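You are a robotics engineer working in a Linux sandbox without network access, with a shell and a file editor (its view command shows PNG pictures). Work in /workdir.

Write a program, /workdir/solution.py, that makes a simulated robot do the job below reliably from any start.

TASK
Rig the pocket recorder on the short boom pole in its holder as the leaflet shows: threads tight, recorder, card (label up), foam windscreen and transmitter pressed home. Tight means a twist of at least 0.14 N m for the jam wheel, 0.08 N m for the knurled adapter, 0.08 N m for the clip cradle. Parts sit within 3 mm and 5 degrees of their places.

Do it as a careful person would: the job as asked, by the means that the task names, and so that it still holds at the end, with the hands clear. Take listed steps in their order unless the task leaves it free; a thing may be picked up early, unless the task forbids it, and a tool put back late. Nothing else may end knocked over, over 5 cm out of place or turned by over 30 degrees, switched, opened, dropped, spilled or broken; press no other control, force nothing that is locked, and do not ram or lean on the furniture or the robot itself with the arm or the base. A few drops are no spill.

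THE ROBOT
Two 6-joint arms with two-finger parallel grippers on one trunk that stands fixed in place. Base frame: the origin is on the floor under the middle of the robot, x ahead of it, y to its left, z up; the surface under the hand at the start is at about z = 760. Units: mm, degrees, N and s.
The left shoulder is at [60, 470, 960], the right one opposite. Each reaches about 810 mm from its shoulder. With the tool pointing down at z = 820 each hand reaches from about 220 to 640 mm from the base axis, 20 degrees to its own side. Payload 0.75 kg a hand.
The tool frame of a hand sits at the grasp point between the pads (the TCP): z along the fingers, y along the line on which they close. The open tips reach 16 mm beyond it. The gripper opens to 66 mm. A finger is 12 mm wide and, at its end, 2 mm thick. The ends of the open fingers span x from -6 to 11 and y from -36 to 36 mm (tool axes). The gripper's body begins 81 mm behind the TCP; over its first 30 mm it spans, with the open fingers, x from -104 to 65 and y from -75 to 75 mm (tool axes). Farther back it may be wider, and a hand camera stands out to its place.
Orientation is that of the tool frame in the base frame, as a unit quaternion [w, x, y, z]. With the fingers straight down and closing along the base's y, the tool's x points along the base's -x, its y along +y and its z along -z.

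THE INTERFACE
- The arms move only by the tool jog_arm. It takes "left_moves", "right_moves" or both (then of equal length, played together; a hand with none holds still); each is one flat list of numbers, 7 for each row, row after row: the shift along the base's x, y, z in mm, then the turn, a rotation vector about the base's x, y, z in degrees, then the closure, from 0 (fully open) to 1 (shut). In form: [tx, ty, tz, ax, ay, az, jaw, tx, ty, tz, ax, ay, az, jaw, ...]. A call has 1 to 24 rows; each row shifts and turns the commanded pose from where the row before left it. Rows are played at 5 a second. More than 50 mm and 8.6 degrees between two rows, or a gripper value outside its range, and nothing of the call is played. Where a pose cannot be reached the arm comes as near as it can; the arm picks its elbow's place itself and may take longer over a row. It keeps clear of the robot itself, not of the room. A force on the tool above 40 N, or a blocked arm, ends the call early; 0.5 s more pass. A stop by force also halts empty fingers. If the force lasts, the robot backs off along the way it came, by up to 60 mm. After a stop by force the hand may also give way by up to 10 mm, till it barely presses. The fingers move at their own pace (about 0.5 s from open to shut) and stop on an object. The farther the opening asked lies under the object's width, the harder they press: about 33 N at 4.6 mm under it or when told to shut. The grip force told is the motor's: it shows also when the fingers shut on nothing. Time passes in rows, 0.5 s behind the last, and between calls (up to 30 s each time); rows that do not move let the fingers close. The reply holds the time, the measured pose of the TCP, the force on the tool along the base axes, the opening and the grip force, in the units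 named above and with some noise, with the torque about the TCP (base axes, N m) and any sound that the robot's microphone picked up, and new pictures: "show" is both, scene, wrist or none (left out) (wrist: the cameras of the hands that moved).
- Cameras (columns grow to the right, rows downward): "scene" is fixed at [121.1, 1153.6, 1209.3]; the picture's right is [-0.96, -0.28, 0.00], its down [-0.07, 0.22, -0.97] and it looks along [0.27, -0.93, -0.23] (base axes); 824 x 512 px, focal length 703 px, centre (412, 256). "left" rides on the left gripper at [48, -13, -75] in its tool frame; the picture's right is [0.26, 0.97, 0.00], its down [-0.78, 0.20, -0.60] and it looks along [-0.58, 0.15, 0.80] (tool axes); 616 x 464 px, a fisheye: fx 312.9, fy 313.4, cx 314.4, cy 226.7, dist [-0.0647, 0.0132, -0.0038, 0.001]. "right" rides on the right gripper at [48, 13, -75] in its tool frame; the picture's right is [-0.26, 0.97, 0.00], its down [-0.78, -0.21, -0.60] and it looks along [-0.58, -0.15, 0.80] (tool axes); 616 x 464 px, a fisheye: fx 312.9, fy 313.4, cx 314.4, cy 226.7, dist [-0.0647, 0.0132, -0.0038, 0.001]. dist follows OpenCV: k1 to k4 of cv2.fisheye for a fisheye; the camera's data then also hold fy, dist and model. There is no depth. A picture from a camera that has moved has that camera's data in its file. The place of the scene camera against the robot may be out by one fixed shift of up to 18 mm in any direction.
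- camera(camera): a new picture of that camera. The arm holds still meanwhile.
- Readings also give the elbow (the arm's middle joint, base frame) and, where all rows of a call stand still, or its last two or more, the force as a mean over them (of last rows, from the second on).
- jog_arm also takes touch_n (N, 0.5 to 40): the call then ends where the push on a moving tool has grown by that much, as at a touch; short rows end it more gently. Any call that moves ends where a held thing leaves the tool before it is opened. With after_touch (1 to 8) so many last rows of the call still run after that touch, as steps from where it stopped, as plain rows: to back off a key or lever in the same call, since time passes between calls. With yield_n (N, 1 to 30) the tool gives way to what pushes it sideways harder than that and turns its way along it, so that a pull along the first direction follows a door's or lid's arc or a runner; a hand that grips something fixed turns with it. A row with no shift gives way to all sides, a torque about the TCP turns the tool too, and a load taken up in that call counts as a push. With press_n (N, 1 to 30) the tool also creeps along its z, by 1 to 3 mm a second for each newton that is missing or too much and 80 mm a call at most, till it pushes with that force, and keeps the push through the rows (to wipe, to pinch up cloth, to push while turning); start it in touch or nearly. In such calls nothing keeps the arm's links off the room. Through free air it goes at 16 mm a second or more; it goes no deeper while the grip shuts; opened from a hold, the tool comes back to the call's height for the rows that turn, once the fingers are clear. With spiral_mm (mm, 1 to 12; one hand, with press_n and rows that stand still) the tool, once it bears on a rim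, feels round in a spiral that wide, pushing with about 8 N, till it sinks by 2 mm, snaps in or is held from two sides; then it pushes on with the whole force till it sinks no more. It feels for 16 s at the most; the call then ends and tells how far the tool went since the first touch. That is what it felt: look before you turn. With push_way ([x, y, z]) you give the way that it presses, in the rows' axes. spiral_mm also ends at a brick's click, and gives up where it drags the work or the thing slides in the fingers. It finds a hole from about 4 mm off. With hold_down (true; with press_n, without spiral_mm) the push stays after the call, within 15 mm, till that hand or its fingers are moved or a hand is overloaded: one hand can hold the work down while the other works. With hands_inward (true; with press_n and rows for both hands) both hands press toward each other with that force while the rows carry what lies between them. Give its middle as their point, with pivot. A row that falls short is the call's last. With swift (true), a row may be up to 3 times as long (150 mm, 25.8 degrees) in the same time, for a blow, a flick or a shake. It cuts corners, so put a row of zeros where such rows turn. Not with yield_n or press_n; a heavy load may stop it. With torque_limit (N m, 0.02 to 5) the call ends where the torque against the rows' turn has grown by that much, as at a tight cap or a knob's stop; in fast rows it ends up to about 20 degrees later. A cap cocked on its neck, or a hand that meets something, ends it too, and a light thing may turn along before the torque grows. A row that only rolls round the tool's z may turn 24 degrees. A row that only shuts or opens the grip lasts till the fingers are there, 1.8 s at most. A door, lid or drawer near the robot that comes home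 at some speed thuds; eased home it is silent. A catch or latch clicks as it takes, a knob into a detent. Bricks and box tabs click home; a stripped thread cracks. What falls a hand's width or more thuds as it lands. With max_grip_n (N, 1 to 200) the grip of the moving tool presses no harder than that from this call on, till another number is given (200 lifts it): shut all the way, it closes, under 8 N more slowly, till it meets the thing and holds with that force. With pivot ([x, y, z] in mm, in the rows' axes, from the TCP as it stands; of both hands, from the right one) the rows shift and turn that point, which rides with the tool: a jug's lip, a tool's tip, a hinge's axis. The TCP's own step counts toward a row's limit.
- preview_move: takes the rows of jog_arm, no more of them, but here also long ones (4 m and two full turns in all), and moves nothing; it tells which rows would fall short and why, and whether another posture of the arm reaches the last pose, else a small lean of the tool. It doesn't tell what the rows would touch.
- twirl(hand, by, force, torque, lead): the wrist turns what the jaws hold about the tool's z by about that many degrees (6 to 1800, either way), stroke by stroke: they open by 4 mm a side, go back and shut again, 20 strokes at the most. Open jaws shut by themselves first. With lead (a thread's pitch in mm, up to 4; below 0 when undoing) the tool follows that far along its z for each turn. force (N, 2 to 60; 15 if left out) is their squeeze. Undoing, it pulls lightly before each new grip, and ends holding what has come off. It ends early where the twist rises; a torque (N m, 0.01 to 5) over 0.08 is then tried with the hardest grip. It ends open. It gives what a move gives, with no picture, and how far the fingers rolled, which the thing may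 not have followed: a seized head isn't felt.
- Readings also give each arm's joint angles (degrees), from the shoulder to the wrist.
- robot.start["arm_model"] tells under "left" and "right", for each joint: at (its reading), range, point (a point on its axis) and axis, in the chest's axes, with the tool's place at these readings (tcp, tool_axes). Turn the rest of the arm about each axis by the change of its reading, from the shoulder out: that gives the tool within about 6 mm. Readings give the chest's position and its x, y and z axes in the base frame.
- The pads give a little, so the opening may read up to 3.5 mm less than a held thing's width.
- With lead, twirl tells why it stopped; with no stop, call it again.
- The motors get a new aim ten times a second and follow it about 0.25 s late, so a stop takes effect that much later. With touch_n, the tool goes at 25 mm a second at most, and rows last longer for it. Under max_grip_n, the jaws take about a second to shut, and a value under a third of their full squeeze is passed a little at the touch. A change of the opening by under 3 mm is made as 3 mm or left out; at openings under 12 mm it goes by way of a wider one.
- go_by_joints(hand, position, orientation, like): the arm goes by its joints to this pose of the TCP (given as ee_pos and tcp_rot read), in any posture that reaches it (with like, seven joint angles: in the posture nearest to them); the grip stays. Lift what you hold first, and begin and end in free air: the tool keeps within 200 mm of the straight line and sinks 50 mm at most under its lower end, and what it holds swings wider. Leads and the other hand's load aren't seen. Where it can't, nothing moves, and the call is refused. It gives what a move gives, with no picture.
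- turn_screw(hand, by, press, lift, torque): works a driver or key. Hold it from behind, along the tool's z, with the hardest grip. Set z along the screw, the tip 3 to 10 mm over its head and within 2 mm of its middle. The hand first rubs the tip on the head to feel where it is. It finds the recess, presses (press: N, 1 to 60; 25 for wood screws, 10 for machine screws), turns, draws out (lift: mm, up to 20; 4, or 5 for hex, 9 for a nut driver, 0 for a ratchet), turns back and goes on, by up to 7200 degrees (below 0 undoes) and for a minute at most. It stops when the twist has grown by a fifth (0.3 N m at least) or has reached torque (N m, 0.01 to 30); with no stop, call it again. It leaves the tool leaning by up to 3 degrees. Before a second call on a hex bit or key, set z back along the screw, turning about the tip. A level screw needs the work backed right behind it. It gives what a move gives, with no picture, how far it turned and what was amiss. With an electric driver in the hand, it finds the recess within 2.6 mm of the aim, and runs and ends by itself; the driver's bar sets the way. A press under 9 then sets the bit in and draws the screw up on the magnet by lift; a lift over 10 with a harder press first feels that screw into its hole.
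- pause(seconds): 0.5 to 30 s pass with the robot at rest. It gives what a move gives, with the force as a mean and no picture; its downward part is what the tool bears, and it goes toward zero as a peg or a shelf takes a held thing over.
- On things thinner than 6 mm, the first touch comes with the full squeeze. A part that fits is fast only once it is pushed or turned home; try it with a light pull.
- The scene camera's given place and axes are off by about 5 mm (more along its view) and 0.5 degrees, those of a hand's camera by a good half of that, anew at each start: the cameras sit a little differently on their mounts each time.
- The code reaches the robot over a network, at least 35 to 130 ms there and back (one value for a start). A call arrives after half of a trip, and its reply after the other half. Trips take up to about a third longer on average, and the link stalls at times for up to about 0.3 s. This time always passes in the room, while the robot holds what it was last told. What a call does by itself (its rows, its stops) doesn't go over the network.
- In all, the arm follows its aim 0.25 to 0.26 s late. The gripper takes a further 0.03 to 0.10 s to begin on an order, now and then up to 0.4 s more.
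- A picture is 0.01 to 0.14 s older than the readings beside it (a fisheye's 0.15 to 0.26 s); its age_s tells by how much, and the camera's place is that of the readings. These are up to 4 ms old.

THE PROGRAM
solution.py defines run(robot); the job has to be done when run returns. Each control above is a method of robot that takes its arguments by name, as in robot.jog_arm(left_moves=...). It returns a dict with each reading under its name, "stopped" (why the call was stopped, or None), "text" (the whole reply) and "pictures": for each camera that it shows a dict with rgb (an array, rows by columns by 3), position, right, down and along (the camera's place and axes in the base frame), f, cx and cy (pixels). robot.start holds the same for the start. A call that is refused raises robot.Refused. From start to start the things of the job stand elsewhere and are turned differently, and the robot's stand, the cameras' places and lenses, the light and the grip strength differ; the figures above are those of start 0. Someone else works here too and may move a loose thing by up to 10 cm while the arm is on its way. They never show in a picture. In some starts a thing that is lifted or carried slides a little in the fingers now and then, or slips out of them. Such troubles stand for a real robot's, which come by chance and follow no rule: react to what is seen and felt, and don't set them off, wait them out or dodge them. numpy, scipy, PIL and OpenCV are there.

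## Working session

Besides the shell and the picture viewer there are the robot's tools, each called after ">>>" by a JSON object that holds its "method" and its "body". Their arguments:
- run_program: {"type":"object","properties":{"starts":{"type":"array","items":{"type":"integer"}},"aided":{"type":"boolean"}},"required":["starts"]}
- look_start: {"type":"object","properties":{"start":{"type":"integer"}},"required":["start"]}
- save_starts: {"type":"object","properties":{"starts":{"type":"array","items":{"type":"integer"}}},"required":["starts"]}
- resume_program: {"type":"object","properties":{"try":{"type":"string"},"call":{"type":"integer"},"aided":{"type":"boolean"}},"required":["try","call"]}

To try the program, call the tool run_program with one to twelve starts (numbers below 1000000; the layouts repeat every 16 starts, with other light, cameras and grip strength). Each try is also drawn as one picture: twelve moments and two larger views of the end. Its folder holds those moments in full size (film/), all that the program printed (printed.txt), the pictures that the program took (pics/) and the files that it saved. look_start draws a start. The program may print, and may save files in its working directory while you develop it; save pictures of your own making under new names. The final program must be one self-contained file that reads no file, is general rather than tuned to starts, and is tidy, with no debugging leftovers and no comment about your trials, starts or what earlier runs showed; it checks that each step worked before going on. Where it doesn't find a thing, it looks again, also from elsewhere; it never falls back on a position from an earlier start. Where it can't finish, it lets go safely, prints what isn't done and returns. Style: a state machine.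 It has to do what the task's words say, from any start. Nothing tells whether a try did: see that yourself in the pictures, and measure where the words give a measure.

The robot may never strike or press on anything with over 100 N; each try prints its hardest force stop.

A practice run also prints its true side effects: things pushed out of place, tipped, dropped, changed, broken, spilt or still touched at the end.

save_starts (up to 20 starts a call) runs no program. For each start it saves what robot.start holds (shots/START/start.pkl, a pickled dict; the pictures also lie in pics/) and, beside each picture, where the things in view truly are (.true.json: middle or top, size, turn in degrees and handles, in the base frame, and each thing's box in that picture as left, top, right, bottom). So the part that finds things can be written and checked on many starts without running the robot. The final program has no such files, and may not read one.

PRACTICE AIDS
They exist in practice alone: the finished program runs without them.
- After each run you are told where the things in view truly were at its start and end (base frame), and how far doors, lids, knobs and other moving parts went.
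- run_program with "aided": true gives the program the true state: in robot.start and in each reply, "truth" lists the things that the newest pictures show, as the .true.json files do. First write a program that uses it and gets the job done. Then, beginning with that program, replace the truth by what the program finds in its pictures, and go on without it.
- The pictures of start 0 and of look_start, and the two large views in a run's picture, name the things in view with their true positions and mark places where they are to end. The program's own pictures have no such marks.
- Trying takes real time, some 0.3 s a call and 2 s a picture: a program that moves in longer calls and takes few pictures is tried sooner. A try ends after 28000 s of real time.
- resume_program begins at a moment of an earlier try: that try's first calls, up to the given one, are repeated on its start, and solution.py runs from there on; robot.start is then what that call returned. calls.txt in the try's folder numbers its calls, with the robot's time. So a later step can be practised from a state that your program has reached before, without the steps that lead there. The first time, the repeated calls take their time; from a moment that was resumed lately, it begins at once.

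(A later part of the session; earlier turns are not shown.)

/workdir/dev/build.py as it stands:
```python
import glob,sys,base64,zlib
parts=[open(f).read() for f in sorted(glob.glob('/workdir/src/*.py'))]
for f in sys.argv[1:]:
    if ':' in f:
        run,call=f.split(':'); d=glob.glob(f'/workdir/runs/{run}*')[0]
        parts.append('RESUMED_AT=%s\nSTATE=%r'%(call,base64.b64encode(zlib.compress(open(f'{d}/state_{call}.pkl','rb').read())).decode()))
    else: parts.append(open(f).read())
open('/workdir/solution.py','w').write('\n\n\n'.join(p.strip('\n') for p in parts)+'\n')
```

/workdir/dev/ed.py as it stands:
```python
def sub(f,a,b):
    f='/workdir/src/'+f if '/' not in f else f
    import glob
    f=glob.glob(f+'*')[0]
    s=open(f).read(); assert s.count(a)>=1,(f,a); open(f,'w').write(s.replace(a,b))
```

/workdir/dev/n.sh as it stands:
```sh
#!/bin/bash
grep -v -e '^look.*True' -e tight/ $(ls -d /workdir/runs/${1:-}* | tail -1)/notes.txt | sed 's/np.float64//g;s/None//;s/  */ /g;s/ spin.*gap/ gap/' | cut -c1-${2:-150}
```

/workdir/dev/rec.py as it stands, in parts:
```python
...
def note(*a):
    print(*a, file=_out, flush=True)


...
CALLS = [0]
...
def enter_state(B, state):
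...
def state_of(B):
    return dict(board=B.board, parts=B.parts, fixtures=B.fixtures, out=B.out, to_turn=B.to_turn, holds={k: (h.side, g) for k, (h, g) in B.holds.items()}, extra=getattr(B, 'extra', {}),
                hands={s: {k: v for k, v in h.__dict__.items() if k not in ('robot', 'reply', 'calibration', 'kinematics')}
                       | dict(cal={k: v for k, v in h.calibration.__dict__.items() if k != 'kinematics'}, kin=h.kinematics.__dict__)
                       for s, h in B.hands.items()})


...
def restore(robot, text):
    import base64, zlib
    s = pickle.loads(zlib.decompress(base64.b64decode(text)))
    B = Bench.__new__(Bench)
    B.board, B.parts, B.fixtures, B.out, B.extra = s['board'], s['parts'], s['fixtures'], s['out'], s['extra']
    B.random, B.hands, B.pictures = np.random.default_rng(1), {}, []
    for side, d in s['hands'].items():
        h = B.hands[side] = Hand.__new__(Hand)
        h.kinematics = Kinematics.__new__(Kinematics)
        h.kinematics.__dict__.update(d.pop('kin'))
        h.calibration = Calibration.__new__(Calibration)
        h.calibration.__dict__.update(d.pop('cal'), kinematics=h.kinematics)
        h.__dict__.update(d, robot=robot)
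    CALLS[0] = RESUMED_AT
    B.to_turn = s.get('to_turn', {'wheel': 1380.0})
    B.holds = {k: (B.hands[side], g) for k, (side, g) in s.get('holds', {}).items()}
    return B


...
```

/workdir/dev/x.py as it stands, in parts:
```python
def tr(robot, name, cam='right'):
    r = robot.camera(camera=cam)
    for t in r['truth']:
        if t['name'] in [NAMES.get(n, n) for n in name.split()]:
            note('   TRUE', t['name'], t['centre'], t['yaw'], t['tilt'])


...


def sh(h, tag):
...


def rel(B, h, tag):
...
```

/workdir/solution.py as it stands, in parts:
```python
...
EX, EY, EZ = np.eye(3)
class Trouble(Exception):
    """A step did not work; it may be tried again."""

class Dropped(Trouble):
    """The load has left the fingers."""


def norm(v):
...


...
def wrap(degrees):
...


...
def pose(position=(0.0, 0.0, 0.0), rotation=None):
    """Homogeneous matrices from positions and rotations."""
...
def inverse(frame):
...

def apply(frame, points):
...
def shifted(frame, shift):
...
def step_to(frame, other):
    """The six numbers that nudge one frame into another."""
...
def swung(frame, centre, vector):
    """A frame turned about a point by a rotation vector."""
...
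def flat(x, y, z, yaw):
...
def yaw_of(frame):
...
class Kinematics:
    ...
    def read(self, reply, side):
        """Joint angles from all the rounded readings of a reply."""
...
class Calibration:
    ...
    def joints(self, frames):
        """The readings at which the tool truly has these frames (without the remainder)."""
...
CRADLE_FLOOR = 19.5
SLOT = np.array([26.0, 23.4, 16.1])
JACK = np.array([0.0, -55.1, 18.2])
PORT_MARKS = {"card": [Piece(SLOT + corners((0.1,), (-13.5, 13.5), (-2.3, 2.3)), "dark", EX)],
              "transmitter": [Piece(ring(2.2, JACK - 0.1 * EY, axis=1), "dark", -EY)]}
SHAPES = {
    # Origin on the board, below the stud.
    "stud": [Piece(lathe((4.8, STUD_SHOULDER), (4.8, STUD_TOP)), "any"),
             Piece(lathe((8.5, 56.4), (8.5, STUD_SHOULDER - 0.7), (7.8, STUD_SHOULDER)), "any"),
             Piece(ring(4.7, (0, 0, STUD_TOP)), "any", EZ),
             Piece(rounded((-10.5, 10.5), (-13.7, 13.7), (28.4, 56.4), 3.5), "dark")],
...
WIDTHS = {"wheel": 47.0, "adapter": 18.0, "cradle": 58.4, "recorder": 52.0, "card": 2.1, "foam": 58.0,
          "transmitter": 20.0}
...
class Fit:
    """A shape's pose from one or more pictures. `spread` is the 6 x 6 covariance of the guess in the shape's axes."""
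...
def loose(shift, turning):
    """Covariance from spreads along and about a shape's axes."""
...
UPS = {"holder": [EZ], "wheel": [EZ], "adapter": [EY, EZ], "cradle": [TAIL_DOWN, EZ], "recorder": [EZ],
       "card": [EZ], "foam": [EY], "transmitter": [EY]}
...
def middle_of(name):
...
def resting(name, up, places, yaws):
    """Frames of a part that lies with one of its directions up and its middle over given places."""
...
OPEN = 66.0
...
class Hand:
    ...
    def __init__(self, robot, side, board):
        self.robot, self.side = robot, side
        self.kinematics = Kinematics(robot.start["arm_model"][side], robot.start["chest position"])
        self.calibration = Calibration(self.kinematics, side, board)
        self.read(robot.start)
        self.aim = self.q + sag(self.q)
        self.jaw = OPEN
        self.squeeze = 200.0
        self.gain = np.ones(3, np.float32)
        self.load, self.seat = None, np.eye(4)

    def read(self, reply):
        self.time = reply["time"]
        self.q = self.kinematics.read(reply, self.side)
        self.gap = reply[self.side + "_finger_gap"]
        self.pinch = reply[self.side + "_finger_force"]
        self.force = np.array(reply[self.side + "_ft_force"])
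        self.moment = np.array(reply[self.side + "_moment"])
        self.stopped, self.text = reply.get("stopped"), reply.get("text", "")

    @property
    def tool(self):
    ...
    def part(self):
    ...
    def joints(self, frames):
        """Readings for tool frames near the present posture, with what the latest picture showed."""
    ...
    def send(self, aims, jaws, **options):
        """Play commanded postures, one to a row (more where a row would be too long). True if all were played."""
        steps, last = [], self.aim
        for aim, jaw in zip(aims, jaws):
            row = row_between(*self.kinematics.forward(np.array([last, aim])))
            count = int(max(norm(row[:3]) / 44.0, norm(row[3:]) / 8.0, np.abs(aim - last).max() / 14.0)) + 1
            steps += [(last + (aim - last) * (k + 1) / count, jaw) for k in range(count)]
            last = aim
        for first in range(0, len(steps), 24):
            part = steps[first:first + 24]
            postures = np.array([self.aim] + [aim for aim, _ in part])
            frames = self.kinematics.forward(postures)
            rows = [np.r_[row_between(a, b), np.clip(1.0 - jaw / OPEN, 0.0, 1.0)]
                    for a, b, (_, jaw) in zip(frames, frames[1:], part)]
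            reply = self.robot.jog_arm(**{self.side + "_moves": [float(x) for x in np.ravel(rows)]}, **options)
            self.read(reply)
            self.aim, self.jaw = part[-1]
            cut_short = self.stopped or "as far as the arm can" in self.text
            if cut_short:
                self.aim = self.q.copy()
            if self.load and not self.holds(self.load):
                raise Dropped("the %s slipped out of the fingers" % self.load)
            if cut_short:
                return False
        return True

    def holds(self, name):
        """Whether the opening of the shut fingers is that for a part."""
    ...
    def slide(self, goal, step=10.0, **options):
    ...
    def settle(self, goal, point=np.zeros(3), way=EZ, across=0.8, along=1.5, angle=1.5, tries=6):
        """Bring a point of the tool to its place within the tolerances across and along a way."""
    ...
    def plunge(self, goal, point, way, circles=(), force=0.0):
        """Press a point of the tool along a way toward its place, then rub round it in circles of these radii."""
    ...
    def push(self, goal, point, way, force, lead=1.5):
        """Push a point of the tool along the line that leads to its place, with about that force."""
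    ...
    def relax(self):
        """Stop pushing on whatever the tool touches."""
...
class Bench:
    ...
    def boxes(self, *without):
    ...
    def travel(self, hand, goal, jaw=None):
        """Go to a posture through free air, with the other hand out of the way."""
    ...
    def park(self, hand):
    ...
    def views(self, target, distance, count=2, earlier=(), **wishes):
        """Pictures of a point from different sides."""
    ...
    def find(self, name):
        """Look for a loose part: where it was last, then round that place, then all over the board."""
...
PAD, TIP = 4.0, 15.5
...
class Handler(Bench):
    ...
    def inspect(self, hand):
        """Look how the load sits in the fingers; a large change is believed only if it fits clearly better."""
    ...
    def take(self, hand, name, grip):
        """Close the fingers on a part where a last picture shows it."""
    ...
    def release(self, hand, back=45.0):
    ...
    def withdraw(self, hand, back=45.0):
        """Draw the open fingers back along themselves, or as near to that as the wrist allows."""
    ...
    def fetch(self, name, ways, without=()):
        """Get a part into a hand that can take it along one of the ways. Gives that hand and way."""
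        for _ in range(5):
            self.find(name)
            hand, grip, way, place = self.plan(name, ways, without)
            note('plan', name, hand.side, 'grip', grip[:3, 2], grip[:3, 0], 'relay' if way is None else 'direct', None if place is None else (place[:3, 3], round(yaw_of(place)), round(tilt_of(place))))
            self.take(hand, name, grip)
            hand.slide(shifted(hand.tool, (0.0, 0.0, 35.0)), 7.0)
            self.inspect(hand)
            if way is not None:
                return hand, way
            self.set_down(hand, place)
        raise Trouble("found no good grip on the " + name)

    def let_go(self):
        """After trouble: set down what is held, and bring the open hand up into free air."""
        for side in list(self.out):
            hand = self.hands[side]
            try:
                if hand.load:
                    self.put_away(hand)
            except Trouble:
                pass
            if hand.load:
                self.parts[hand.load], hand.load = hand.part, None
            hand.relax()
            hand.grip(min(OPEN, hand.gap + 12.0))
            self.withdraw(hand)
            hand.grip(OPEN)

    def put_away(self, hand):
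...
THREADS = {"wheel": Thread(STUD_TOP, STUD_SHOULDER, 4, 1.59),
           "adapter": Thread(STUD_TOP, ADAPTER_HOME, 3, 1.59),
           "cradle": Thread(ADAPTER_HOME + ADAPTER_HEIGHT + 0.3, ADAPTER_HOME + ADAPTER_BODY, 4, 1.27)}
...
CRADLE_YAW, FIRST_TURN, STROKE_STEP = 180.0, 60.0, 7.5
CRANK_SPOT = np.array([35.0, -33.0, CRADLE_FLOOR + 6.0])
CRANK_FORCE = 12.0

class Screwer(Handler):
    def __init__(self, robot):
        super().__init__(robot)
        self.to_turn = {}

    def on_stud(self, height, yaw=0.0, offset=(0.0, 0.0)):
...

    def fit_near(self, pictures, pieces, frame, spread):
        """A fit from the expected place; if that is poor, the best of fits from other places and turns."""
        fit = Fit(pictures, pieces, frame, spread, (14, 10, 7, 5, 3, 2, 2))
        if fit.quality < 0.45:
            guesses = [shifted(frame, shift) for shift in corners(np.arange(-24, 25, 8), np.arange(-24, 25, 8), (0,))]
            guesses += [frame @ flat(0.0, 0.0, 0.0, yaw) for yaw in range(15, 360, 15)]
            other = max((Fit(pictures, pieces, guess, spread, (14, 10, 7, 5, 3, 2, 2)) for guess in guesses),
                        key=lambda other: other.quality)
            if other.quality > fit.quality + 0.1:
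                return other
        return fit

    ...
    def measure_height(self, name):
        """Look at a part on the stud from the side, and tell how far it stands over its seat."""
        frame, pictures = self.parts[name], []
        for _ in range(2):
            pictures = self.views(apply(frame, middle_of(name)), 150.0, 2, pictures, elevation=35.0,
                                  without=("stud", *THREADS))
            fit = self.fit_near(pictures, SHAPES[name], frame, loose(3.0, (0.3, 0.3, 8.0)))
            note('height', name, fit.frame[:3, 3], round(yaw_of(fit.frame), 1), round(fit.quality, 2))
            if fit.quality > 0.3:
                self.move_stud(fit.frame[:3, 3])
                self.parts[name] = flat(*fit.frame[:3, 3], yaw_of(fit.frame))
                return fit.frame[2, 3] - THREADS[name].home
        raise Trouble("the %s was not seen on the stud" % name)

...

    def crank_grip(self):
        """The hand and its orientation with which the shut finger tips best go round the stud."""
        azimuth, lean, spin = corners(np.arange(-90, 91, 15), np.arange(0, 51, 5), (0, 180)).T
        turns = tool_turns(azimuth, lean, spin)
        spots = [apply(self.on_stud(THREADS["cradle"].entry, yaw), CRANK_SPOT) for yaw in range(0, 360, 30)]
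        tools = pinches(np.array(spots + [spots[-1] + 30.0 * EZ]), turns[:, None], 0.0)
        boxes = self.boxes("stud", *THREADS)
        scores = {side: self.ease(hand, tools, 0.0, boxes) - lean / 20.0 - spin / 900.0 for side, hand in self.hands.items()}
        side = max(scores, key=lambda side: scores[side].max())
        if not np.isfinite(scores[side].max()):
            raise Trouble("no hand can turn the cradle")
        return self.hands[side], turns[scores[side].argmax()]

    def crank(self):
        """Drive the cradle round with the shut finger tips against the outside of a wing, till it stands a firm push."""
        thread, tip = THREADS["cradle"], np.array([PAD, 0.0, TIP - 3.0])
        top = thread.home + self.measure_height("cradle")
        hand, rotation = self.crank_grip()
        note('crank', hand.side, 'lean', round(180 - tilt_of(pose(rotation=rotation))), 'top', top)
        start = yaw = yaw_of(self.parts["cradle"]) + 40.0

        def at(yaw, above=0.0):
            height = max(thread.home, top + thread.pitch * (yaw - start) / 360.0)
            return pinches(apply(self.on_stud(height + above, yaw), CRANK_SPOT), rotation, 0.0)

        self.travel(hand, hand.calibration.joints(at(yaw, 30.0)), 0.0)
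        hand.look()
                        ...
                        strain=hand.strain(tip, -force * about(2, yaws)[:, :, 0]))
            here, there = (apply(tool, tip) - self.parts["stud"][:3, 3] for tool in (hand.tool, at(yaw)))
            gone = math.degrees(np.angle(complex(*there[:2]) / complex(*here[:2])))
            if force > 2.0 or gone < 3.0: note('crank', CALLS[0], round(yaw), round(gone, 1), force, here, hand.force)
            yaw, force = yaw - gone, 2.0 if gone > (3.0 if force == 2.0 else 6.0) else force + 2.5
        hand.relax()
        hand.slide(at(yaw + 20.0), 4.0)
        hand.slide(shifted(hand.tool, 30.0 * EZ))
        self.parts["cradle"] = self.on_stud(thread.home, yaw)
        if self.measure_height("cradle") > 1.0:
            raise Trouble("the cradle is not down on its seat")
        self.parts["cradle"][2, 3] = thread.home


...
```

```bash
cd /workdir/dev; cat > ../src/85_pressing.py <<'E'
# ----------------------------------------------------------------------------------------------------------------------
# The push fits
# ----------------------------------------------------------------------------------------------------------------------
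class Port:
    """Where a part sits on its host, how far it goes in along its -z, the push that starts it and the hardest push."""

    def __init__(self, host, home, depth, touch, force):
        self.host, self.home, self.depth, self.touch, self.force = host, home, depth, touch, force


PORTS = {"recorder": Port("cradle", pose((0.0, 8.5, CRADLE_FLOOR + 0.8)), 18.2, 2.0, 28.0),
         "card": Port("recorder", pose(SLOT - 24.4 * EX, np.column_stack([EY, EZ, EX])), 24.4, 1.5, 10.0),
         "foam": Port("recorder", pose((0.0, 55.0, 15.0), np.column_stack([-EX, EZ, EY])), 25.0, 2.5, 13.0),
         "transmitter": Port("recorder", pose(JACK + 13.8 * EY, np.column_stack([EX, EZ, -EY])), 13.8, 3.0, 14.0)}
# What is tried each time that a part stands at the rim of its port: a share of the starting push, and circles to rub in.
FEELING = ((0.0, ()), (0.0, ()), (0.5, ()), (1.0, ()), (1.0, (1.2,)), (1.0, (1.2, 2.4)), (1.4, ()))


class Rigger(Screwer):
    def home(self, name):
        return self.parts[PORTS[name].host] @ PORTS[name].home

    def aimed(self, hand, out, offset=(0.0, 0.0)):
        """The tool frame that holds the load so far out of its home."""
        return self.home(hand.load) @ pose((*offset, out)) @ inverse(hand.seat)

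    def standing(self, name, frame):
        """How far a part stands out of its home, and how far beside the way there."""
        place = (inverse(self.home(name)) @ frame)[:3, 3]
        return place[2], norm(place[:2])

    def sight(self, hand):
        """Look at the load and at its port in one picture."""
        picture, name = self.inspect(hand), hand.load
        if name in PORT_MARKS:
            seen = picture.tool @ inverse(hand.tool)
            fit = Fit([picture], PORT_MARKS[name], seen @ self.parts["recorder"], loose(1.0, 0.05), (7, 5, 3, 2, 2),
                      [(SHAPES[name], picture.tool @ hand.seat)])
            note('sight', step_to(seen @ self.parts["recorder"], fit.frame), round(fit.quality, 2), round(fit.seen, 2))
            if fit.quality > 0.3 and fit.seen > 0.4:
                self.parts["recorder"] = inverse(seen) @ fit.frame

    def feel_in(self, hand, offset):
        """Move the load on toward its port, and feel round for the mouth where it meets the rim. True once it is in."""
        name, port, point, way = hand.load, PORTS[hand.load], hand.seat[:3, 3], -self.home(hand.load)[:3, 2]
        stands, out = 0, self.standing(name, hand.part)[0]
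        while stands < len(FEELING):
            share, circles = FEELING[stands]
            force = share * port.touch * (out < port.depth + 3.0)
            if circles:
                hand.plunge(self.aimed(hand, out - 1.0, offset), point, way, circles, force)
            else:
                hand.push(self.aimed(hand, 0.0, offset), point, way, force, np.clip(out - port.depth + 1.5, 1.5, 3.5))
            rel(self, hand, 'enter %g %g' % (force, len(circles)))
            before, (out, beside) = out, self.standing(name, hand.part)
            stands += before - out < 0.6
            if out < port.depth - 4.0:
                self.inspect(hand)
                out, beside = self.standing(name, hand.part)
                if out < port.depth - 3.0:
                    return beside < 4.0
                stands += 1
        return False

    def enter(self, hand):
        """Bring the load into the mouth of its port."""
        depth, way = PORTS[hand.load].depth, -self.home(hand.load)[:3, 2]
        self.travel(hand, hand.calibration.joints(self.aimed(hand, depth + 22.0)))
        self.sight(hand)
        for attempt in range(4):
            offset = self.random.normal(0.0, 0.4 * attempt, 2)
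            hand.slide(self.aimed(hand, depth + 12.0), 4.0)
            self.sight(hand)
            hand.settle(self.aimed(hand, depth + 7.0), hand.seat[:3, 3], way, across=0.6, tries=4)
            self.sight(hand)
            hand.settle(self.aimed(hand, depth + 4.0, offset), hand.seat[:3, 3], way, across=0.4, tries=4)
            rel(self, hand, 'near')
            if self.feel_in(hand, offset):
                return
            hand.relax()
            hand.slide(shifted(hand.tool, (self.standing(hand.load, hand.part)[0] - depth - 12.0) * way), 4.0, free=False)
        raise Trouble("the %s did not go into its place" % hand.load)

    def press(self, hand):
        """Push the load on, harder where it stands, till it snaps, leaves its way or stands the hardest push."""
        name, port, way = hand.load, PORTS[hand.load], -self.home(hand.load)[:3, 2]
        force, snaps, (out, beside) = 0.5 * port.touch, hand.snaps, self.standing(name, hand.part)
        while force <= port.force and out > -4.0 and beside < 4.5:
            hand.push(self.aimed(hand, 0.0), hand.seat[:3, 3], way, force, np.clip(out, 1.0, 3.0))
            rel(self, hand, 'press %g' % force)
            if hand.snaps > snaps:
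                return True
            before, (out, beside) = out, self.standing(name, hand.part)
            force += port.force / 10.0 * (before - out < 0.7)
        return False

    def measure_recorder(self):
        """Look at the recorder in its cradle, and take the cradle's turn from it."""
        frame, pictures = self.parts["recorder"], []
        for _ in range(2):
            pictures = self.views(apply(frame, middle_of("recorder")), 160.0, 2, pictures, elevation=50.0,
                                  without=("cradle", *PORTS))
            covers = [(SHAPES[name], frame @ PORTS[name].home) for name in self.fitted - {"recorder"}]
            fit = self.fit_near(pictures, SHAPES["recorder"], frame, loose((2.0, 2.0, 3.0), (1.5, 1.5, 4.0)), covers)
            note('recorder', step_to(self.home("recorder"), fit.frame), round(yaw_of(fit.frame), 1), round(fit.quality, 2))
            if fit.quality > 0.25:
                for name in self.fitted - {"recorder"}:
                    self.parts[name] = fit.frame @ inverse(frame) @ self.parts[name]
                self.parts["recorder"] = fit.frame
                self.parts["cradle"] = self.on_stud(THREADS["cradle"].home, yaw_of(fit.frame))
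                return pictures
        raise Lost("the recorder was not seen in the cradle")

    def measure_fit(self, name):
        """Look at a part in its port, and tell how far it stands out of its home."""
        pictures = self.measure_recorder()
        if name == "recorder":
            return self.standing(name, self.parts[name])[0]
        frame, pictures = self.home(name) @ pose(max(0.0, self.standing(name, self.parts[name])[0]) * EZ), []
        for _ in range(2):
            pictures = self.views(apply(frame, 28.0 * EZ if name == "card" else middle_of(name)), 150.0, 2, pictures,
                                  elevation=50.0, without=("cradle", "recorder", name))
            fit = max((Fit(pictures, SHAPES[name], frame @ pose(out * EZ), loose((1.5, 1.5, 3.0), 1.5),
                           (14, 10, 7, 5, 3, 2, 2), [(SHAPES["recorder"], self.parts["recorder"])])
                       for out in (0.0, -5.0, 5.0, 10.0)), key=lambda fit: fit.quality)
            note('fit', name, step_to(self.home(name), fit.frame), round(fit.quality, 2))
            if fit.quality > 0.25:
                self.parts[name] = fit.frame
                return self.standing(name, fit.frame)[0]
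        raise Lost("the %s was not seen in its place" % name)

    def insert(self, name):
        """Fetch a part and start it in its port."""
        port = PORTS[name]
        self.fitted.discard(name)
        way = [self.home(name) @ pose(out * EZ) for out in (port.depth + 22.0, port.depth, 0.0)]
        self.enter(self.fetch(name, np.array([way]), (port.host, "cradle"))[0])

    def press_home(self, name):
        """Press a started part home, taking hold of it anew if need be, and see that it is there."""
        hand, grip = self.holds[name]
        again = not hand.load
        if again:
            self.measure_fit(name)
            self.take(hand, name, grip)
        snapped = self.press(hand)
        self.release(hand)
        self.fitted.add(name)
        out = self.measure_fit(name)
        if out > (2.5 if snapped else 1.2 if again else -np.inf):
            raise Trouble("the %s is not home" % name)

    def snug(self):
        """A push on the recorder may have undone the cradle a little: if so, turn it tight again."""
        if abs(wrap(yaw_of(self.parts["recorder"]) - CRADLE_YAW)) > 2.5:
            self.crank(THREADS["cradle"].home, ("cradle", *self.fitted))
            self.measure_recorder()
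            if abs(wrap(yaw_of(self.parts["recorder"]) - CRADLE_YAW)) > 4.0:
                raise Trouble("the cradle is not at its stop")
E
cat > ../src/90_machine.py <<'E'
# ----------------------------------------------------------------------------------------------------------------------
# The state machine
# ----------------------------------------------------------------------------------------------------------------------
# State: (action, its arguments, the next state, the state to go back to if the part is not where it was put).
STATES = {
    "find the parts": (Rigger.take_stock, (), "start the wheel", None),
    "start the wheel": (Rigger.start_thread, ("wheel",), "tighten the wheel", None),
    "tighten the wheel": (Rigger.run_down, ("wheel",), "start the adapter", "start the wheel"),
    "start the adapter": (Rigger.start_thread, ("adapter",), "tighten the adapter", None),
    "tighten the adapter": (Rigger.run_down, ("adapter",), "start the cradle", "start the adapter"),
    "start the cradle": (Rigger.start_thread, ("cradle",), "tighten the cradle", None),
    "tighten the cradle": (Rigger.tighten_cradle, (), "set in the recorder", "start the cradle"),
    "set in the recorder": (Rigger.insert, ("recorder",), "press the recorder home", None),
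    "press the recorder home": (Rigger.press_home, ("recorder",), "set in the card", "set in the recorder"),
    "set in the card": (Rigger.insert, ("card",), "press the card home", None),
    "press the card home": (Rigger.press_home, ("card",), "keep the cradle tight", "set in the card"),
    "keep the cradle tight": (Rigger.snug, (), "set on the foam", None),
    "set on the foam": (Rigger.insert, ("foam",), "press the foam home", None),
    "press the foam home": (Rigger.press_home, ("foam",), "set in the transmitter", "set on the foam"),
    "set in the transmitter": (Rigger.insert, ("transmitter",), "press the transmitter home", None),
    "press the transmitter home": (Rigger.press_home, ("transmitter",), "leave the cradle tight", "set in the transmitter"),
    "leave the cradle tight": (Rigger.snug, (), None, None),
}
TRIES = 5


def work(rigger, state):
    """Go through the states; a state that fails is tried again. Gives the state that could not be done, if any."""
    failures = dict.fromkeys(STATES, 0)
    while state:
        action, arguments, following, earlier = STATES[state]
        enter_state(rigger, state)
        try:
            action(rigger, *arguments)
            state = following
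        except Trouble as trouble:
            print("%s: %s" % (state, trouble))
            note('TROUBLE', CALLS[0], state, trouble)
            failures[state] += 1
            rigger.let_go(keep=failures[state] % 2 == 1 and failures[state] < TRIES)
            if failures[state] == TRIES:
                return state
            if isinstance(trouble, Lost) and earlier:
                state = earlier
    return None


def run(robot):
    rigger = Rigger(robot)
    stuck = work(rigger, "find the parts")
    rigger.clear_hands()
    print("Not done: " + ", ".join(list(STATES)[list(STATES).index(stuck):]) if stuck else "The recorder is rigged.")
E
cat > p1.py <<'E'
from ed import sub
sub('10','''class Dropped(Trouble):
    """The load has left the fingers."""''','''class Lost(Trouble):
    """A part has left the fingers, or the place where it was put."""''')
sub('55','''                raise Dropped("the %s slipped out of the fingers" % self.load)''','''                raise Lost("the %s slipped out of the fingers" % self.load)''')
sub('55','''        self.read(robot.start)
''','''        self.snaps = 0
        self.read(robot.start)
''')
sub('55','''reply.get("text", "")
''','''reply.get("text", "")
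        self.snaps += "heard: snap" in self.text
''')
sub('55','''            reply = self.robot.jog_arm(**{self.side + "_moves": [float(x) for x in np.ravel(rows)]}, **options)
            self.read(reply)
''','''            try:
                self.read(self.robot.jog_arm(**{self.side + "_moves": [float(x) for x in np.ravel(rows)]}, **options))
            except self.robot.Refused as refusal:
                raise Trouble("a move was refused: %s" % refusal)
''')
sub('80','''        self.to_turn = {}
''','''        self.to_turn, self.fitted = {}, set()
''')
sub('80','''    def fit_near(self, pictures, pieces, frame, spread):
        """A fit from the expected place; if that is poor, the best of fits from other places and turns."""
        fit = Fit(pictures, pieces, frame, spread, (14, 10, 7, 5, 3, 2, 2))''','''    def fit_near(self, pictures, pieces, frame, spread, covers=()):
        """A fit from the expected place; if that is poor, the best of fits from other places and turns."""
        fit = Fit(pictures, pieces, frame, spread, (14, 10, 7, 5, 3, 2, 2), covers)''')
sub('80','''            guesses += [frame @ flat(0.0, 0.0, 0.0, yaw) for yaw in range(15, 360, 15)]
            other = max((Fit(pictures, pieces, guess, spread, (14, 10, 7, 5, 3, 2, 2)) for guess in guesses),''','''            guesses += [swung(frame, self.parts["stud"][:3, 3], yaw * EZ) for yaw in range(10, 360, 10)]
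            other = max((Fit(pictures, pieces, guess, spread, (14, 10, 7, 5, 3, 2, 2), covers) for guess in guesses),''')
sub('80','''        raise Trouble("the %s was not seen on the stud" % name)''','''        raise Lost("the %s was not seen on the stud" % name)''')
sub('80','''    def crank_grip(self):
        """The hand and its orientation with which the shut finger tips best go round the stud."""''','''    def crank_grip(self, riders):
        """The hand and its orientation with which the shut finger tips best go round the stud."""''')
sub('80','''self.boxes("stud", *THREADS)
        scores''','''self.boxes("stud", *THREADS, *riders)
        scores''')
sub('80','''    def crank(self):
        """Drive the cradle round with the shut finger tips against the outside of a wing, till it stands a firm push."""
        thread, tip = THREADS["cradle"], np.array([PAD, 0.0, TIP - 3.0])
        top = thread.home + self.measure_height("cradle")
        hand, rotation = self.crank_grip()
''','''    def crank(self, top, riders):
        """Drive the cradle round with the shut finger tips against the outside of a wing, till it stands a firm push."""
        thread, tip = THREADS["cradle"], np.array([PAD, 0.0, TIP - 3.0])
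        hand, rotation = self.crank_grip(riders)
''')
sub('80','''        self.parts["cradle"] = self.on_stud(thread.home, yaw)
        if self.measure_height("cradle") > 1.0:
            raise Trouble("the cradle is not down on its seat")
        self.parts["cradle"][2, 3] = thread.home
''','''        change = self.on_stud(thread.home, yaw) @ inverse(self.parts["cradle"])
        for name in riders:
            self.parts[name] = change @ self.parts[name]

    def tighten_cradle(self):
        """At its stop the cradle lies along the pole."""
        home = THREADS["cradle"].home
        self.crank(home + self.measure_height("cradle") - 1.0, ("cradle",))
        if self.measure_height("cradle") > 3.0 or abs(wrap(yaw_of(self.parts["cradle"]) - CRADLE_YAW)) > 6.0:
            raise Trouble("the cradle is not at its stop")
        self.parts["cradle"][2, 3] = home
''')
sub('80','CRANK_FORCE = 12.0','CRANK_FORCE = 14.5')
sub('70','''        for _ in range(5):
            self.find(name)
''','''        hand = self.holds[name][0] if name in self.holds else None
        if hand and hand.load == name:
            ease = self.ease(hand, ways @ inverse(hand.seat), WIDTHS[name] + 8.0, self.boxes(name, *without))
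            return hand, ways[ease.argmax()]
        for _ in range(5):
            self.find(name)
''')
sub('70','''    def let_go(self):
        """After trouble: set down what is held, and bring the open hand up into free air."""
        for side in list(self.out):
            hand = self.hands[side]
            try:
                if hand.load:
                    self.put_away(hand)
            except Trouble:
                pass
            if hand.load:
                self.parts[hand.load], hand.load = hand.part, None
            hand.relax()
            hand.grip(min(OPEN, hand.gap + 12.0))
            self.withdraw(hand)
            hand.grip(OPEN)
''','''    def let_go(self, keep):
        """After trouble: set down what is held, unless it is to be kept, and bring the open hand into free air."""
        for side in list(self.out):
            hand = self.hands[side]
            try:
                if hand.load and hand.holds(hand.load):
                    if keep:
                        continue
                    self.put_away(hand)
            except Trouble as trouble:
                print("while setting down: %s" % trouble)
            if hand.load:
                self.parts[hand.load], hand.load = resting(hand.load, UPS[hand.load][0], hand.part[:2, 3], 0.0), None
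            try:
                hand.relax()
                hand.grip(min(OPEN, hand.gap + 12.0))
                self.withdraw(hand)
                hand.grip(OPEN)
            except Trouble as trouble:
                print("while letting go: %s" % trouble)

    def clear_hands(self):
        for side in list(self.out):
            try:
                self.park(self.hands[side])
            except Trouble:
                self.withdraw(self.hands[side], 60.0)
''')
sub('/workdir/dev/rec.py',"to_turn=B.to_turn,","to_turn=B.to_turn, fitted=B.fitted,")
sub('/workdir/dev/rec.py',"    B.holds = {","    B.fitted = s.get('fitted', set())\n    B.holds = {")
E
python p1.py; python build.py rec.py x.py; python -c "import ast;ast.parse(open('/workdir/solution.py').read())"
```

```text
(no output)
```

>>> {"method": "run_program", "body": {"starts": [10,13], "aided": true}}

```text
start 10: the program ran to its end; ended at 1481 s after 972 calls; force stops 0; side effects: none; picture: runs/033_start10/film.png
truly, at the start (base frame, mm): jam wheel middle [312.0, -226.0, 776.0], turned -165.0 degrees; knurled adapter middle [267.0, -158.0, 780.0], turned 52.0 degrees; clip cradle middle [338.0, 187.0, 791.0], turned 3.0 degrees; pocket recorder middle [373.0, -333.0, 786.0], turned -9.0 degrees; recorder card middle [288.0, -430.0, 789.0], turned -90.0 degrees; foam windscreen middle [438.0, -450.0, 792.0], turned -90.0 degrees; plug-in transmitter middle [275.0, -310.0, 779.0], turned -90.0 degrees; short boom pole middle [438.0, 8.0, 821.0], turned -180.0 degrees; work board middle [363.0, -150.0, 773.0], turned -90.0 degrees; fur windscreen middle [565.0, -225.0, 812.0], turned 11.0 degrees; leaflet middle [625.0, 139.0, 893.0], turned -89.0 degrees; level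 rocker middle [639.0, -258.0, 837.0], turned to -0.0 degrees (shut 0.0, open 8.0)
truly, at the end (base frame, mm): jam wheel middle [439.0, -148.0, 861.0], turned -167.0 degrees; knurled adapter middle [439.0, -148.0, 878.0], turned 165.0 degrees; clip cradle middle [439.0, -146.0, 902.0], turned -179.0 degrees; pocket recorder middle [439.0, -157.0, 918.0], turned -179.0 degrees; recorder card middle [422.0, -180.0, 919.0], turned 91.0 degrees; foam windscreen middle [441.0, -237.0, 918.0], turned -179.0 degrees; plug-in transmitter middle [275.0, -309.0, 779.0], turned -90.0 degrees; rail clamp middle [570.0, -680.0, 798.0], slid to -0.0 (shut -35.0, open 135.0); red wing screw middle [570.0, -737.0, 796.0], turned to 0.0 degrees (shut 0.0, open 120.0); clapperboard middle [609.0, 525.0, 770.0], turned -82.0 degrees
truly, parts that move: level rocker turns from 0 (shut) to 8 (open) degrees: -0 at the start, -0 to -0 on the way, -0 at the end; rail clamp slides from -35 (shut) to 135 (open) mm: -0 at the start, -0 to -0 on the way, -0 at the end; clapper stick turns from 0 (shut) to 45 (open) degrees: 0 at the start, 0 to 0 on the way, 0 at the end; big lock collar turns from 0 (shut) to 120 (open) degrees: 0 at the start, 0 to 0 on the way, 0 at the end; small lock collar turns from 0 (shut) to 120 (open) degrees: 0 at the start, 0 to 0 on the way, 0 at the end; cable tie strap turns from 0 (shut) to 80 (open) degrees: -0 at the start, -0 to -0 on the way, -0 at the end; lock wheel turns from 0 (shut) to 180 (open) degrees: 0 at the start, 0 to 0 on the way, 0 at the end; record key slides from 0 (shut) to 1 (open) mm: -0 at the start, -0 to -0 on the way, -0 at the end
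press the foam home: the foam is not home
press the foam home: the foam is no longer where it was
press the foam home: the foam is not home
press the foam home: the foam is not home
press the foam home: the foam is not home
Not done: press the foam home, set in the transmitter, press the transmitter home, leave the cradle tight

start 13: the program ran to its end; ended at 1678 s after 1093 calls; force stops 1, the hardest at 40 N; side effects: none; picture: runs/033_start13/film.png
truly, at the start (base frame, mm): jam wheel middle [305.0, 82.0, 776.0], turned 114.0 degrees; knurled adapter middle [329.0, -155.0, 780.0], turned 38.0 degrees; clip cradle middle [299.0, 224.0, 791.0], turned 101.0 degrees; pocket recorder middle [384.0, -534.0, 786.0], turned -73.0 degrees; recorder card middle [288.0, -430.0, 789.0], turned -90.0 degrees; foam windscreen middle [438.0, -450.0, 792.0], turned -90.0 degrees; plug-in transmitter middle [275.0, -310.0, 779.0], turned -90.0 degrees; short boom pole middle [438.0, 7.0, 821.0], turned 180.0 degrees; work board middle [363.0, -150.0, 773.0], turned -90.0 degrees; leaflet middle [641.0, 124.0, 893.0], turned -88.0 degrees; fur windscreen middle [592.0, -241.0, 812.0], turned 12.0 degrees
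truly, at the end (base frame, mm): jam wheel middle [439.0, -147.0, 861.0], turned 148.0 degrees; knurled adapter middle [439.0, -147.0, 878.0], turned 137.0 degrees; clip cradle middle [439.0, -145.0, 902.0], turned -179.0 degrees; pocket recorder middle [439.0, -156.0, 918.0], turned -179.0 degrees; recorder card middle [421.0, -180.0, 919.0], turned 91.0 degrees; foam windscreen middle [441.0, -236.0, 918.0], turned -179.0 degrees; plug-in transmitter middle [275.0, -309.0, 779.0], turned -90.0 degrees; rail clamp middle [570.0, -680.0, 798.0], slid to -0.0 (shut -35.0, open 135.0); red wing screw middle [570.0, -737.0, 796.0], turned to 0.0 degrees (shut 0.0, open 120.0); clapperboard middle [615.0, 510.0, 770.0], turned -81.0 degrees
truly, parts that move: rail clamp slides from -35 (shut) to 135 (open) mm: -0 at the start, -0 to -0 on the way, -0 at the end; clapper stick turns from 0 (shut) to 45 (open) degrees: 0 at the start, 0 to 0 on the way, 0 at the end; big lock collar turns from 0 (shut) to 120 (open) degrees: 0 at the start, 0 to 0 on the way, 0 at the end; small lock collar turns from 0 (shut) to 120 (open) degrees: 0 at the start, 0 to 0 on the way, 0 at the end; cable tie strap turns from 0 (shut) to 80 (open) degrees: -0 at the start, -0 to -0 on the way, -0 at the end; level rocker turns from 0 (shut) to 8 (open) degrees: -0 at the start, -0 to -0 on the way, -0 at the end; lock wheel turns from 0 (shut) to 180 (open) degrees: 0 at the start, 0 to 0 on the way, 0 at the end; record key slides from 0 (shut) to 1 (open) mm: -0 at the start, -0 to -0 on the way, -0 at the end
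start the adapter: out of reach
press the foam home: the foam is not home
press the foam home: the foam is not home
press the foam home: the foam is not home
press the foam home: the foam is not home
press the foam home: the foam is not home
Not done: press the foam home, set in the transmitter, press the transmitter home, leave the cradle tight
```

```bash
cd /workdir/dev; ./n.sh 033_start10 150 | sed -n '/set in the recorder/,$p' | grep -v -e '^inspect.*recorder' | head -150
```

```text
CHECKPOINT 592 set in the recorder t=923
find recorder 35.0 (array([ 10.3, -183.1, -0.2]), -9, 0, 0.72)
plan recorder right grip [ 0. 0. -1.] [-0. -1. -0.] direct 
refit recorder [-0.1 0.1 0.1 -0.1 -0.1 0. ] 0.76 0.96
take recorder [-0.9 -1.1 -0.4 0.1 -0.3 0.2] [-3.2 -2. -1.2]
near 623 [-0.8 -0.6 21.5 0.6 -0.8 0. ] F [ 0.8 0.2 -0.1] 51.8
enter 0 0 624 [ 0.3 0.4 15.9 0.3 -0.4 0. ] F [ 8.1 6.5 -0.8] 51.8
enter 0 0 625 [-0.1 0.6 14.4 0.1 -0.1 -0.1] F [ 7.7 5. -1. ] 51.8
enter 0 0 626 [-0.1 1.1 13. 0.1 -0. -0.1] F [1. 0.9 0.1] 51.8
 TRUE pocket recorder [438.0, -159.0, 930.0] -179.0 0
CHECKPOINT 629 press the recorder home t=973
press 1 630 [-0.3 1.6 6.6 0.3 -0.3 -0.1] F [-3.4 -3.2 -1.1] 51.8
press 1 631 [-0.4 0.7 2.9 0.2 0.1 -0.2] F [5.5 3. 0.4] 51.8
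press 1 632 [-1. -0.4 2.2 -0.1 0.3 -0.2] F [ 2.6 1.4 10.8] 51.8
press 3.8 633 [-1.1 -0.3 2.1 -0.2 0.3 -0.1] F [ 2.2 1.3 13. ] 51.8
press 6.6 634 [-0.9 0. 1.8 -0.1 0.2 -0.1] F [-0.4 0.1 12.9] 51.8
press 9.4 635 [-1. 0.3 1.5 -0. 0.2 -0. ] F [ 0.5 0.4 17.8] 51.8
press 12.2 636 [-0.9 0.3 1.6 -0.1 0.3 -0. ] F [-1.3 -1.9 16.7] 51.8
 call 637 jog_arm ['heard: snap']
press 15 637 [-1.2 0.4 0.9 0.1 0.1 0. ] F [-3.7 -3.9 20.9] 51.8
recorder [-0.9 0.7 0.5 0.1 0.2 0.1] -179.3 0.69
 TRUE pocket recorder [439.0, -158.0, 918.0] -179.0 0
CHECKPOINT 647 set in the card t=999
find card 35.0 (array([ -75.4, -281.2, 2.2]), 91, 0, (0.56))
front 0.6134453781512605
plan card right grip [ 0. 0. -1.] [-1. 0. -0.] direct 
refit card [ 0.4 0. 0. -0. 0. -0.4] 0.58 1.0
take card [ 0.1 -0.3 0. -0.2 0. 0. ] [1.2 0.8 3.2]
inspect card [ 0.1 0.1 -0. -0.3 0.5 -0.1] 0.61 0.42 [0.6 0.2 0.9 0.4 1.3 0.7] 1.0
inspect card [-0.4 0.1 -0.2 -0. -1. -0.3] 0.96 0.43 [0.4 0.1 0.9 0.3 1.1 0.5] 1.0
sight [ 0.1 0.2 0.1 -0. -0. 0. ] 0.56 1.0
inspect card [-0.3 0.1 -0.1 0.2 0.3 -0. ] 0.95 0.43 [0.4 0.1 0.9 0.3 1.1 0.6] 1.0
sight [ 0.1 0.2 0. -0. 0. 0. ] 0.82 0.54
inspect card [ 0.1 -0. 0. 0. -0.2 0.1] 0.77 0.43 [0.4 0.1 0.9 0.3 1.1 0.6] 1.0
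sight [-0. -0.3 0.1 0. -0. -0. ] 0.83 0.61
near 682 [-0.7 -0.4 31.1 -0.2 0.2 0. ] F [ 0.3 -2. -0.3] 1.0
enter 0 0 683 [-2.4 -1.7 26.2 -0.2 0.1 -0.1] F [-2.4 -3.1 2.6] 1.0
enter 0 0 684 [-2.9 -1.8 25.1 -0.3 0.6 0.2] F [-1. 2.8 -5.9] 1.0
enter 0 0 685 [-2.7 -1.6 24.8 -0.4 0.4 0.1] F [-4.8 -2.5 -2.2] 1.0
enter 0 0 686 [-3.7 -0.5 24.3 -0.2 0.5 -0. ] F [-3.3 -0.6 0.5] 1.0
enter 0.75 0 687 [-2.5 0.6 24.3 0.2 0.3 -0.2] F [-1.4 2.1 1.7] 1.0
enter 1.5 0 688 [-2.3 -0. 24.2 0. 0.3 0. ] F [-4.1 -2.9 0.9] 1.0
enter 1.5 1 689 [ 0.7 -0.1 23.9 -0. -0.4 -0.1] F [ 0.1 0.7 -1.4] 1.0
enter 1.5 2 690 [-0. -0.2 23.2 -0.1 -0.4 0.3] F [-1. 1.1 -1.2] 1.0
enter 1.5 2 691 [ 0.5 -0. 21.1 -0.2 -0.5 -0.2] F [ 0.7 1.6 -1.8] 1.0
enter 1.5 2 692 [ 0.4 -0.2 19.5 -0.3 -0.5 0.2] F [-0.6 1.1 -1.6] 1.0
inspect card [-0.2 -0. 0. 0.1 0.5 0. ] 0.94 0.43 [0.4 0.1 0.9 0.3 1.2 0.6] 1.0
 TRUE recorder card [402.0, -183.0, 919.0] 91.0 90
CHECKPOINT 695 press the card home t=1075
press 0.75 696 [-0.3 0. 16.4 -0.1 0.1 -0.1] F [-2.9 -3.3 2.9] 1.0
press 0.75 697 [-0.4 -0.3 12.9 -0. -0.1 -0.1] F [-3.9 -3.7 3.2] 1.0
press 0.75 698 [-0.3 -0.5 10.1 -0.1 0.1 0. ] F [-2. -0.5 0. ] 1.0
press 0.75 699 [-0.6 -0.3 7.6 -0.2 0. -0.2] F [-6.8 -4.6 2.7] 1.0
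press 0.75 700 [-0.3 -0.4 4.7 -0. -0. -0.2] F [-5.9 -5. 3.7] 1.0
press 0.75 701 [-0.5 0.1 2.9 0.1 0.1 0.3] F [-5.5 -4.9 1.5] 1.0
 call 702 jog_arm ['heard: snap']
press 0.75 702 [-0.5 -0.1 -0.1 -0.1 0. -0.1] F [-6.3 -5.9 -0.6] 1.0
recorder [-0.4 0.3 0.3 -0. -0. 1. ] -178.3 0.62
fit card [-0. 1.3 -0.3 -0.7 -0. 0.7] 0.68
 TRUE recorder card [422.0, -182.0, 919.0] 91.0 90
CHECKPOINT 719 keep the cradle tight t=1111
 TRUE clip cradle [439.0, -147.0, 902.0] -179.0 0
CHECKPOINT 720 set on the foam t=1111
find foam 35.0 (array([ 96.8, -301.3, 21.3]), -90, 90, (0.24))
find foam 200.0 (array([ 91.3, -215.4, 20.3]), 104, 90, 0.63)
find foam 35.0 (array([ 90.7, -216. , 20.2]), 104, 87, 0.54)
front 25.679739 49.36326
plan foam right grip [ 0. -0.9 0.4] [ 0. -0.4 -0.9] direct 
refit foam [-0. -1. 0.6 -0.4 0.8 0.7] 0.62 1.0
take foam [-1.5 -0. 0.4 -0.1 0.2 -0.1] [-5.7 1. 2.2]
inspect foam [ 0.3 -0.9 1.5 -0.3 -0.4 -0.1] 0.65 0.85 [0. 0.1 0.1 0.1 0.2 0.2] 38.1
inspect foam [-0.1 -0.2 0.2 -0.1 -0.1 -0.2] 0.65 0.85 [0. 0.1 0.1 0.1 0.2 0.2] 38.1
inspect foam [ 0.3 0.5 -0.7 0.5 -0. -0.2] 0.48 0.88 [0.1 0.1 0.1 0.1 0.2 0.2] 57.0
inspect foam [ 0. 0. 0. 0. -0.1 -0.1] 0.48 0.88 [0.1 0.1 0.1 0.1 0.2 0.2] 57.0
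near 764 [ 0.1 0.2 29. 0.8 0.3 0.3] F [2.4 1.1 0.1] 57.0
enter 0 0 765 [ 1. -0.4 27.6 -0.1 -0.1 -0.1] F [-6. -5.8 -0.8] 57.0
enter 0 0 766 [ 0.8 -0.3 27.1 -0.2 -0.4 -0.1] F [-5.6 -5.4 -1.4] 57.0
enter 0 0 767 [ 0.2 -0.1 26.6 -0. -0.5 -0.3] F [-1.9 -2.9 -3.7] 57.0
enter 1.25 0 768 [ 2. -0.2 25.8 0. -0.3 0.2] F [ 0.6 -2.7 -4.9] 57.0
enter 1.25 0 769 [ 1.5 -0.5 25.8 0.1 -0.4 0.1] F [ 3.1 -1.1 -1.5] 57.0
enter 2.5 0 770 [ 1.5 -0.6 25.7 0.1 -0.3 0.1] F [ 4.3 -1.1 -0.8] 57.0
enter 2.5 1 771 [-0.2 -0.7 20.2 -0.2 0.8 0.7] F [ 0.7 0.5 -1.2] 57.0
inspect foam [-0.7 -0.3 -1.1 -1.1 1. 1. ] 0.43 0.88 [0.1 0.1 0.1 0.1 0.3 0.2] 57.0
 TRUE foam windscreen [441.0, -255.0, 918.0] -177.0 91
CHECKPOINT 774 press the foam home t=1192
press 1.25 775 [-1. -0.4 13.6 0.2 0.3 -0.2] F [-6.7 -5. -2.5] 57.0
press 1.25 776 [-0.6 -0.6 9.1 0.4 0.3 0.2] F [-5.3 -5.2 -0.8] 57.0
press 1.25 777 [-1.1 -0.5 5.7 0.2 0.1 0.2] F [-6.2 -6.3 -1.7] 57.0
press 1.25 778 [ 0.1 -0.6 4.2 -0.1 -0.1 -0.2] F [-6. -7.5 -1.4] 57.0
press 1.25 779 [ 0.7 -0.6 3.2 -0.3 -0.4 -0.1] F [-4.9 -6.2 0. ] 57.0
 call 780 jog_arm ['heard: snap']
press 1.25 780 [ 0.4 -0.4 2.7 -0.2 -0.4 -0.1] F [-4.1 -5.3 -3.7] 57.0
recorder [-0.5 0. 1. -0.1 0.4 -0.1] -178.5 0.66
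fit foam [ 0.1 -0.5 2.5 0.7 0.1 -0.7] 0.46
TROUBLE 795 press the foam home the foam is not home
 TRUE foam windscreen [441.0, -238.0, 918.0] -179.0 90
CHECKPOINT 800 press the foam home t=1226
recorder [-1. 0.1 0.3 0.1 0.1 -0.2] -178.7 0.67
fit foam [ 0.1 0.2 2.8 1. -0.3 -0.8] 0.54
refit foam [-2.1 0.1 -0.7 -0.8 7.4 0.3] 0.34 0.53
TROUBLE 815 press the foam home the foam is no longer where it was
 TRUE foam windscreen [441.0, -238.0, 918.0] -179.0 90
CHECKPOINT 820 press the foam home t=1254
recorder [-0.8 0.3 0.7 0. 0.3 0.1] -178.5 0.73
fit foam [-0.5 0.3 2.4 -0. -0.1 -0.6] 0.56
refit foam [ 0.7 -0.3 -0.2 0.2 -0.6 0. ] 0.42 0.55
take foam [-0.5 0.2 0.1 -0.1 0.1 0.1] [2.3 2.3 2. ]
press 1.25 841 [ 0.7 0. 2.2 -0.2 -0.1 -0.1] F [7.2 3.3 1.5] 57.4
press 2.55 842 [ 0.6 0.1 2.1 -0.2 -0.1 -0.1] F [ 3.1 -1. 1.5] 57.4
press 3.85 843 [ 0.7 0.1 2. -0.2 -0.1 -0.1] F [ 0.7 -5.3 -0.1] 57.4
press 5.15 844 [ 0.4 0.2 1.7 -0.2 -0.1 -0.1] F [-1.9 -7.9 -1. ] 57.4
press 6.45 845 [ 0.5 0.3 1.6 -0.2 -0.1 -0.1] F [ 0. -9.7 -0.6] 57.4
press 7.75 846 [ 0.5 0.5 1.5 -0.2 -0.1 -0. ] F [-1.8 -9.9 -1.6] 57.4
press 9.05 847 [ 0.7 0.5 1.4 -0.2 0. -0. ] F [ 1.5 -9.5 2.6] 57.4
press 10.35 848 [ 0.6 0.4 1.3 -0.2 0.1 -0. ] F [ -0.4 -13. 0.9] 57.4
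press 11.65 849 [ 0.4 0.5 1.2 -0.3 0. 0. ] F [ -3.1 -15.2 -2.2] 57.4
press 12.95 850 [ 0.5 0.7 0.8 -0.3 0.3 0. ] F [ 2.3 -12.5 1.2] 57.4
recorder [-0.9 0.4 0.4 0.2 0.2 0.3] -178.3 0.78
fit foam [-0.2 -0.2 1.7 -0.5 -0.4 -0.8] 0.55
TROUBLE 866 press the foam home the foam is not home
 TRUE foam windscreen [442.0, -238.0, 918.0] -178.0 90
CHECKPOINT 871 press the foam home t=1327
recorder [-0.3 -0.1 0.6 -0.2 -0.2 0.1] -178.1 0.7
fit foam [ 0.2 0.2 2.3 0.4 -0.3 -1. ] 0.44
refit foam [-1. 0.3 0.2 -0.7 4.4 0.1] 0.41 0.55
take foam [ 0.3 0.1 0.4 0.3 -0.2 0.2] [-1. -0.9 -2. ]
press 1.25 892 [-1.7 0.2 1.3 -0.3 0.6 -0.6] F [-7.7 -9.9 -0.4] 57.4
press 1.25 893 [-1.5 0.4 1. -0.2 0.6 -0.6] F [-7.6 -9.2 -2.8] 57.0
press 2.55 894 [-1.4 0.4 1. -0.2 0.5 -0.6] F [-2.8 -5.1 -0.4] 57.0
press 3.85 895 [-1.4 0.5 1. -0.2 0.5 -0.5] F [-4.2 -6.5 0.1] 57.0
press 5.15 896 [-1.1 0.4 0.8 -0.2 0.4 -0.4] F [ 1. -4.8 2.1] 57.0
press 6.45 897 [-1.2 0.6 0.5 -0.2 0.4 -0.3] F [-1. -8. 0.] 57.0
press 7.75 898 [-1.1 0.6 0.3 -0.3 0.4 -0.3] F [ -8.4 -16.6 0.3] 57.0
press 9.05 899 [-1.1 0.6 0.2 -0.4 0.3 -0.3] F [ -2.7 -14.4 1.7] 57.0
press 10.35 900 [-1.1 0.6 0.1 -0.3 0.3 -0.2] F [ -2.1 -12.7 -0.1] 57.0
press 11.65 901 [-1. 0.7 0. -0.4 0.4 -0.2] F [ -2.8 -15.3 -0.6] 57.0
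press 12.95 902 [-0.7 0.4 -0.2 -0.4 0.4 -0. ] F [ -1.2 -15.8 3.2] 57.0
recorder [-1. -0.3 0.3 -0.1 0.2 -0.9] -179.0 0.67
fit foam [-0.1 0.4 2.2 0.5 -0.5 -0.9] 0.46
TROUBLE 917 press the foam home the foam is not home
 TRUE foam windscreen [440.0, -237.0, 918.0] -179.0 90
CHECKPOINT 922 press the foam home t=1404
recorder [-0.7 -0.4 0.9 0.4 -0.5 -0.2] -179.2 0.64
fit foam [ 0.2 -0.8 2.5 0.3 0.3 -0.4] 0.43
refit foam [ 1.2 1. -0.6 0.1 -1.6 -0.5] 0.41 0.56
take foam [ 0.8 -0.3 0.5 0. -0.2 -0. ] [4.9 3.8 0.2]
press 1.25 943 [ 0.3 0.1 1.8 0. -0.4 -0.2] F [7.7 5.5 0. ] 57.4
press 2.55 944 [ 0.3 0.4 1.8 -0.1 -0.3 -0.2] F [-4.7 -7.4 -4. ] 57.4
press 3.85 945 [ 0.3 0.4 1.7 -0.1 -0.4 -0.1] F [-1.9 -4.9 -1.7] 57.4
press 5.15 946 [ 0.3 0.5 1.6 -0.1 -0.3 -0.2] F [-5.3 -9.6 -4.5] 57.0
```

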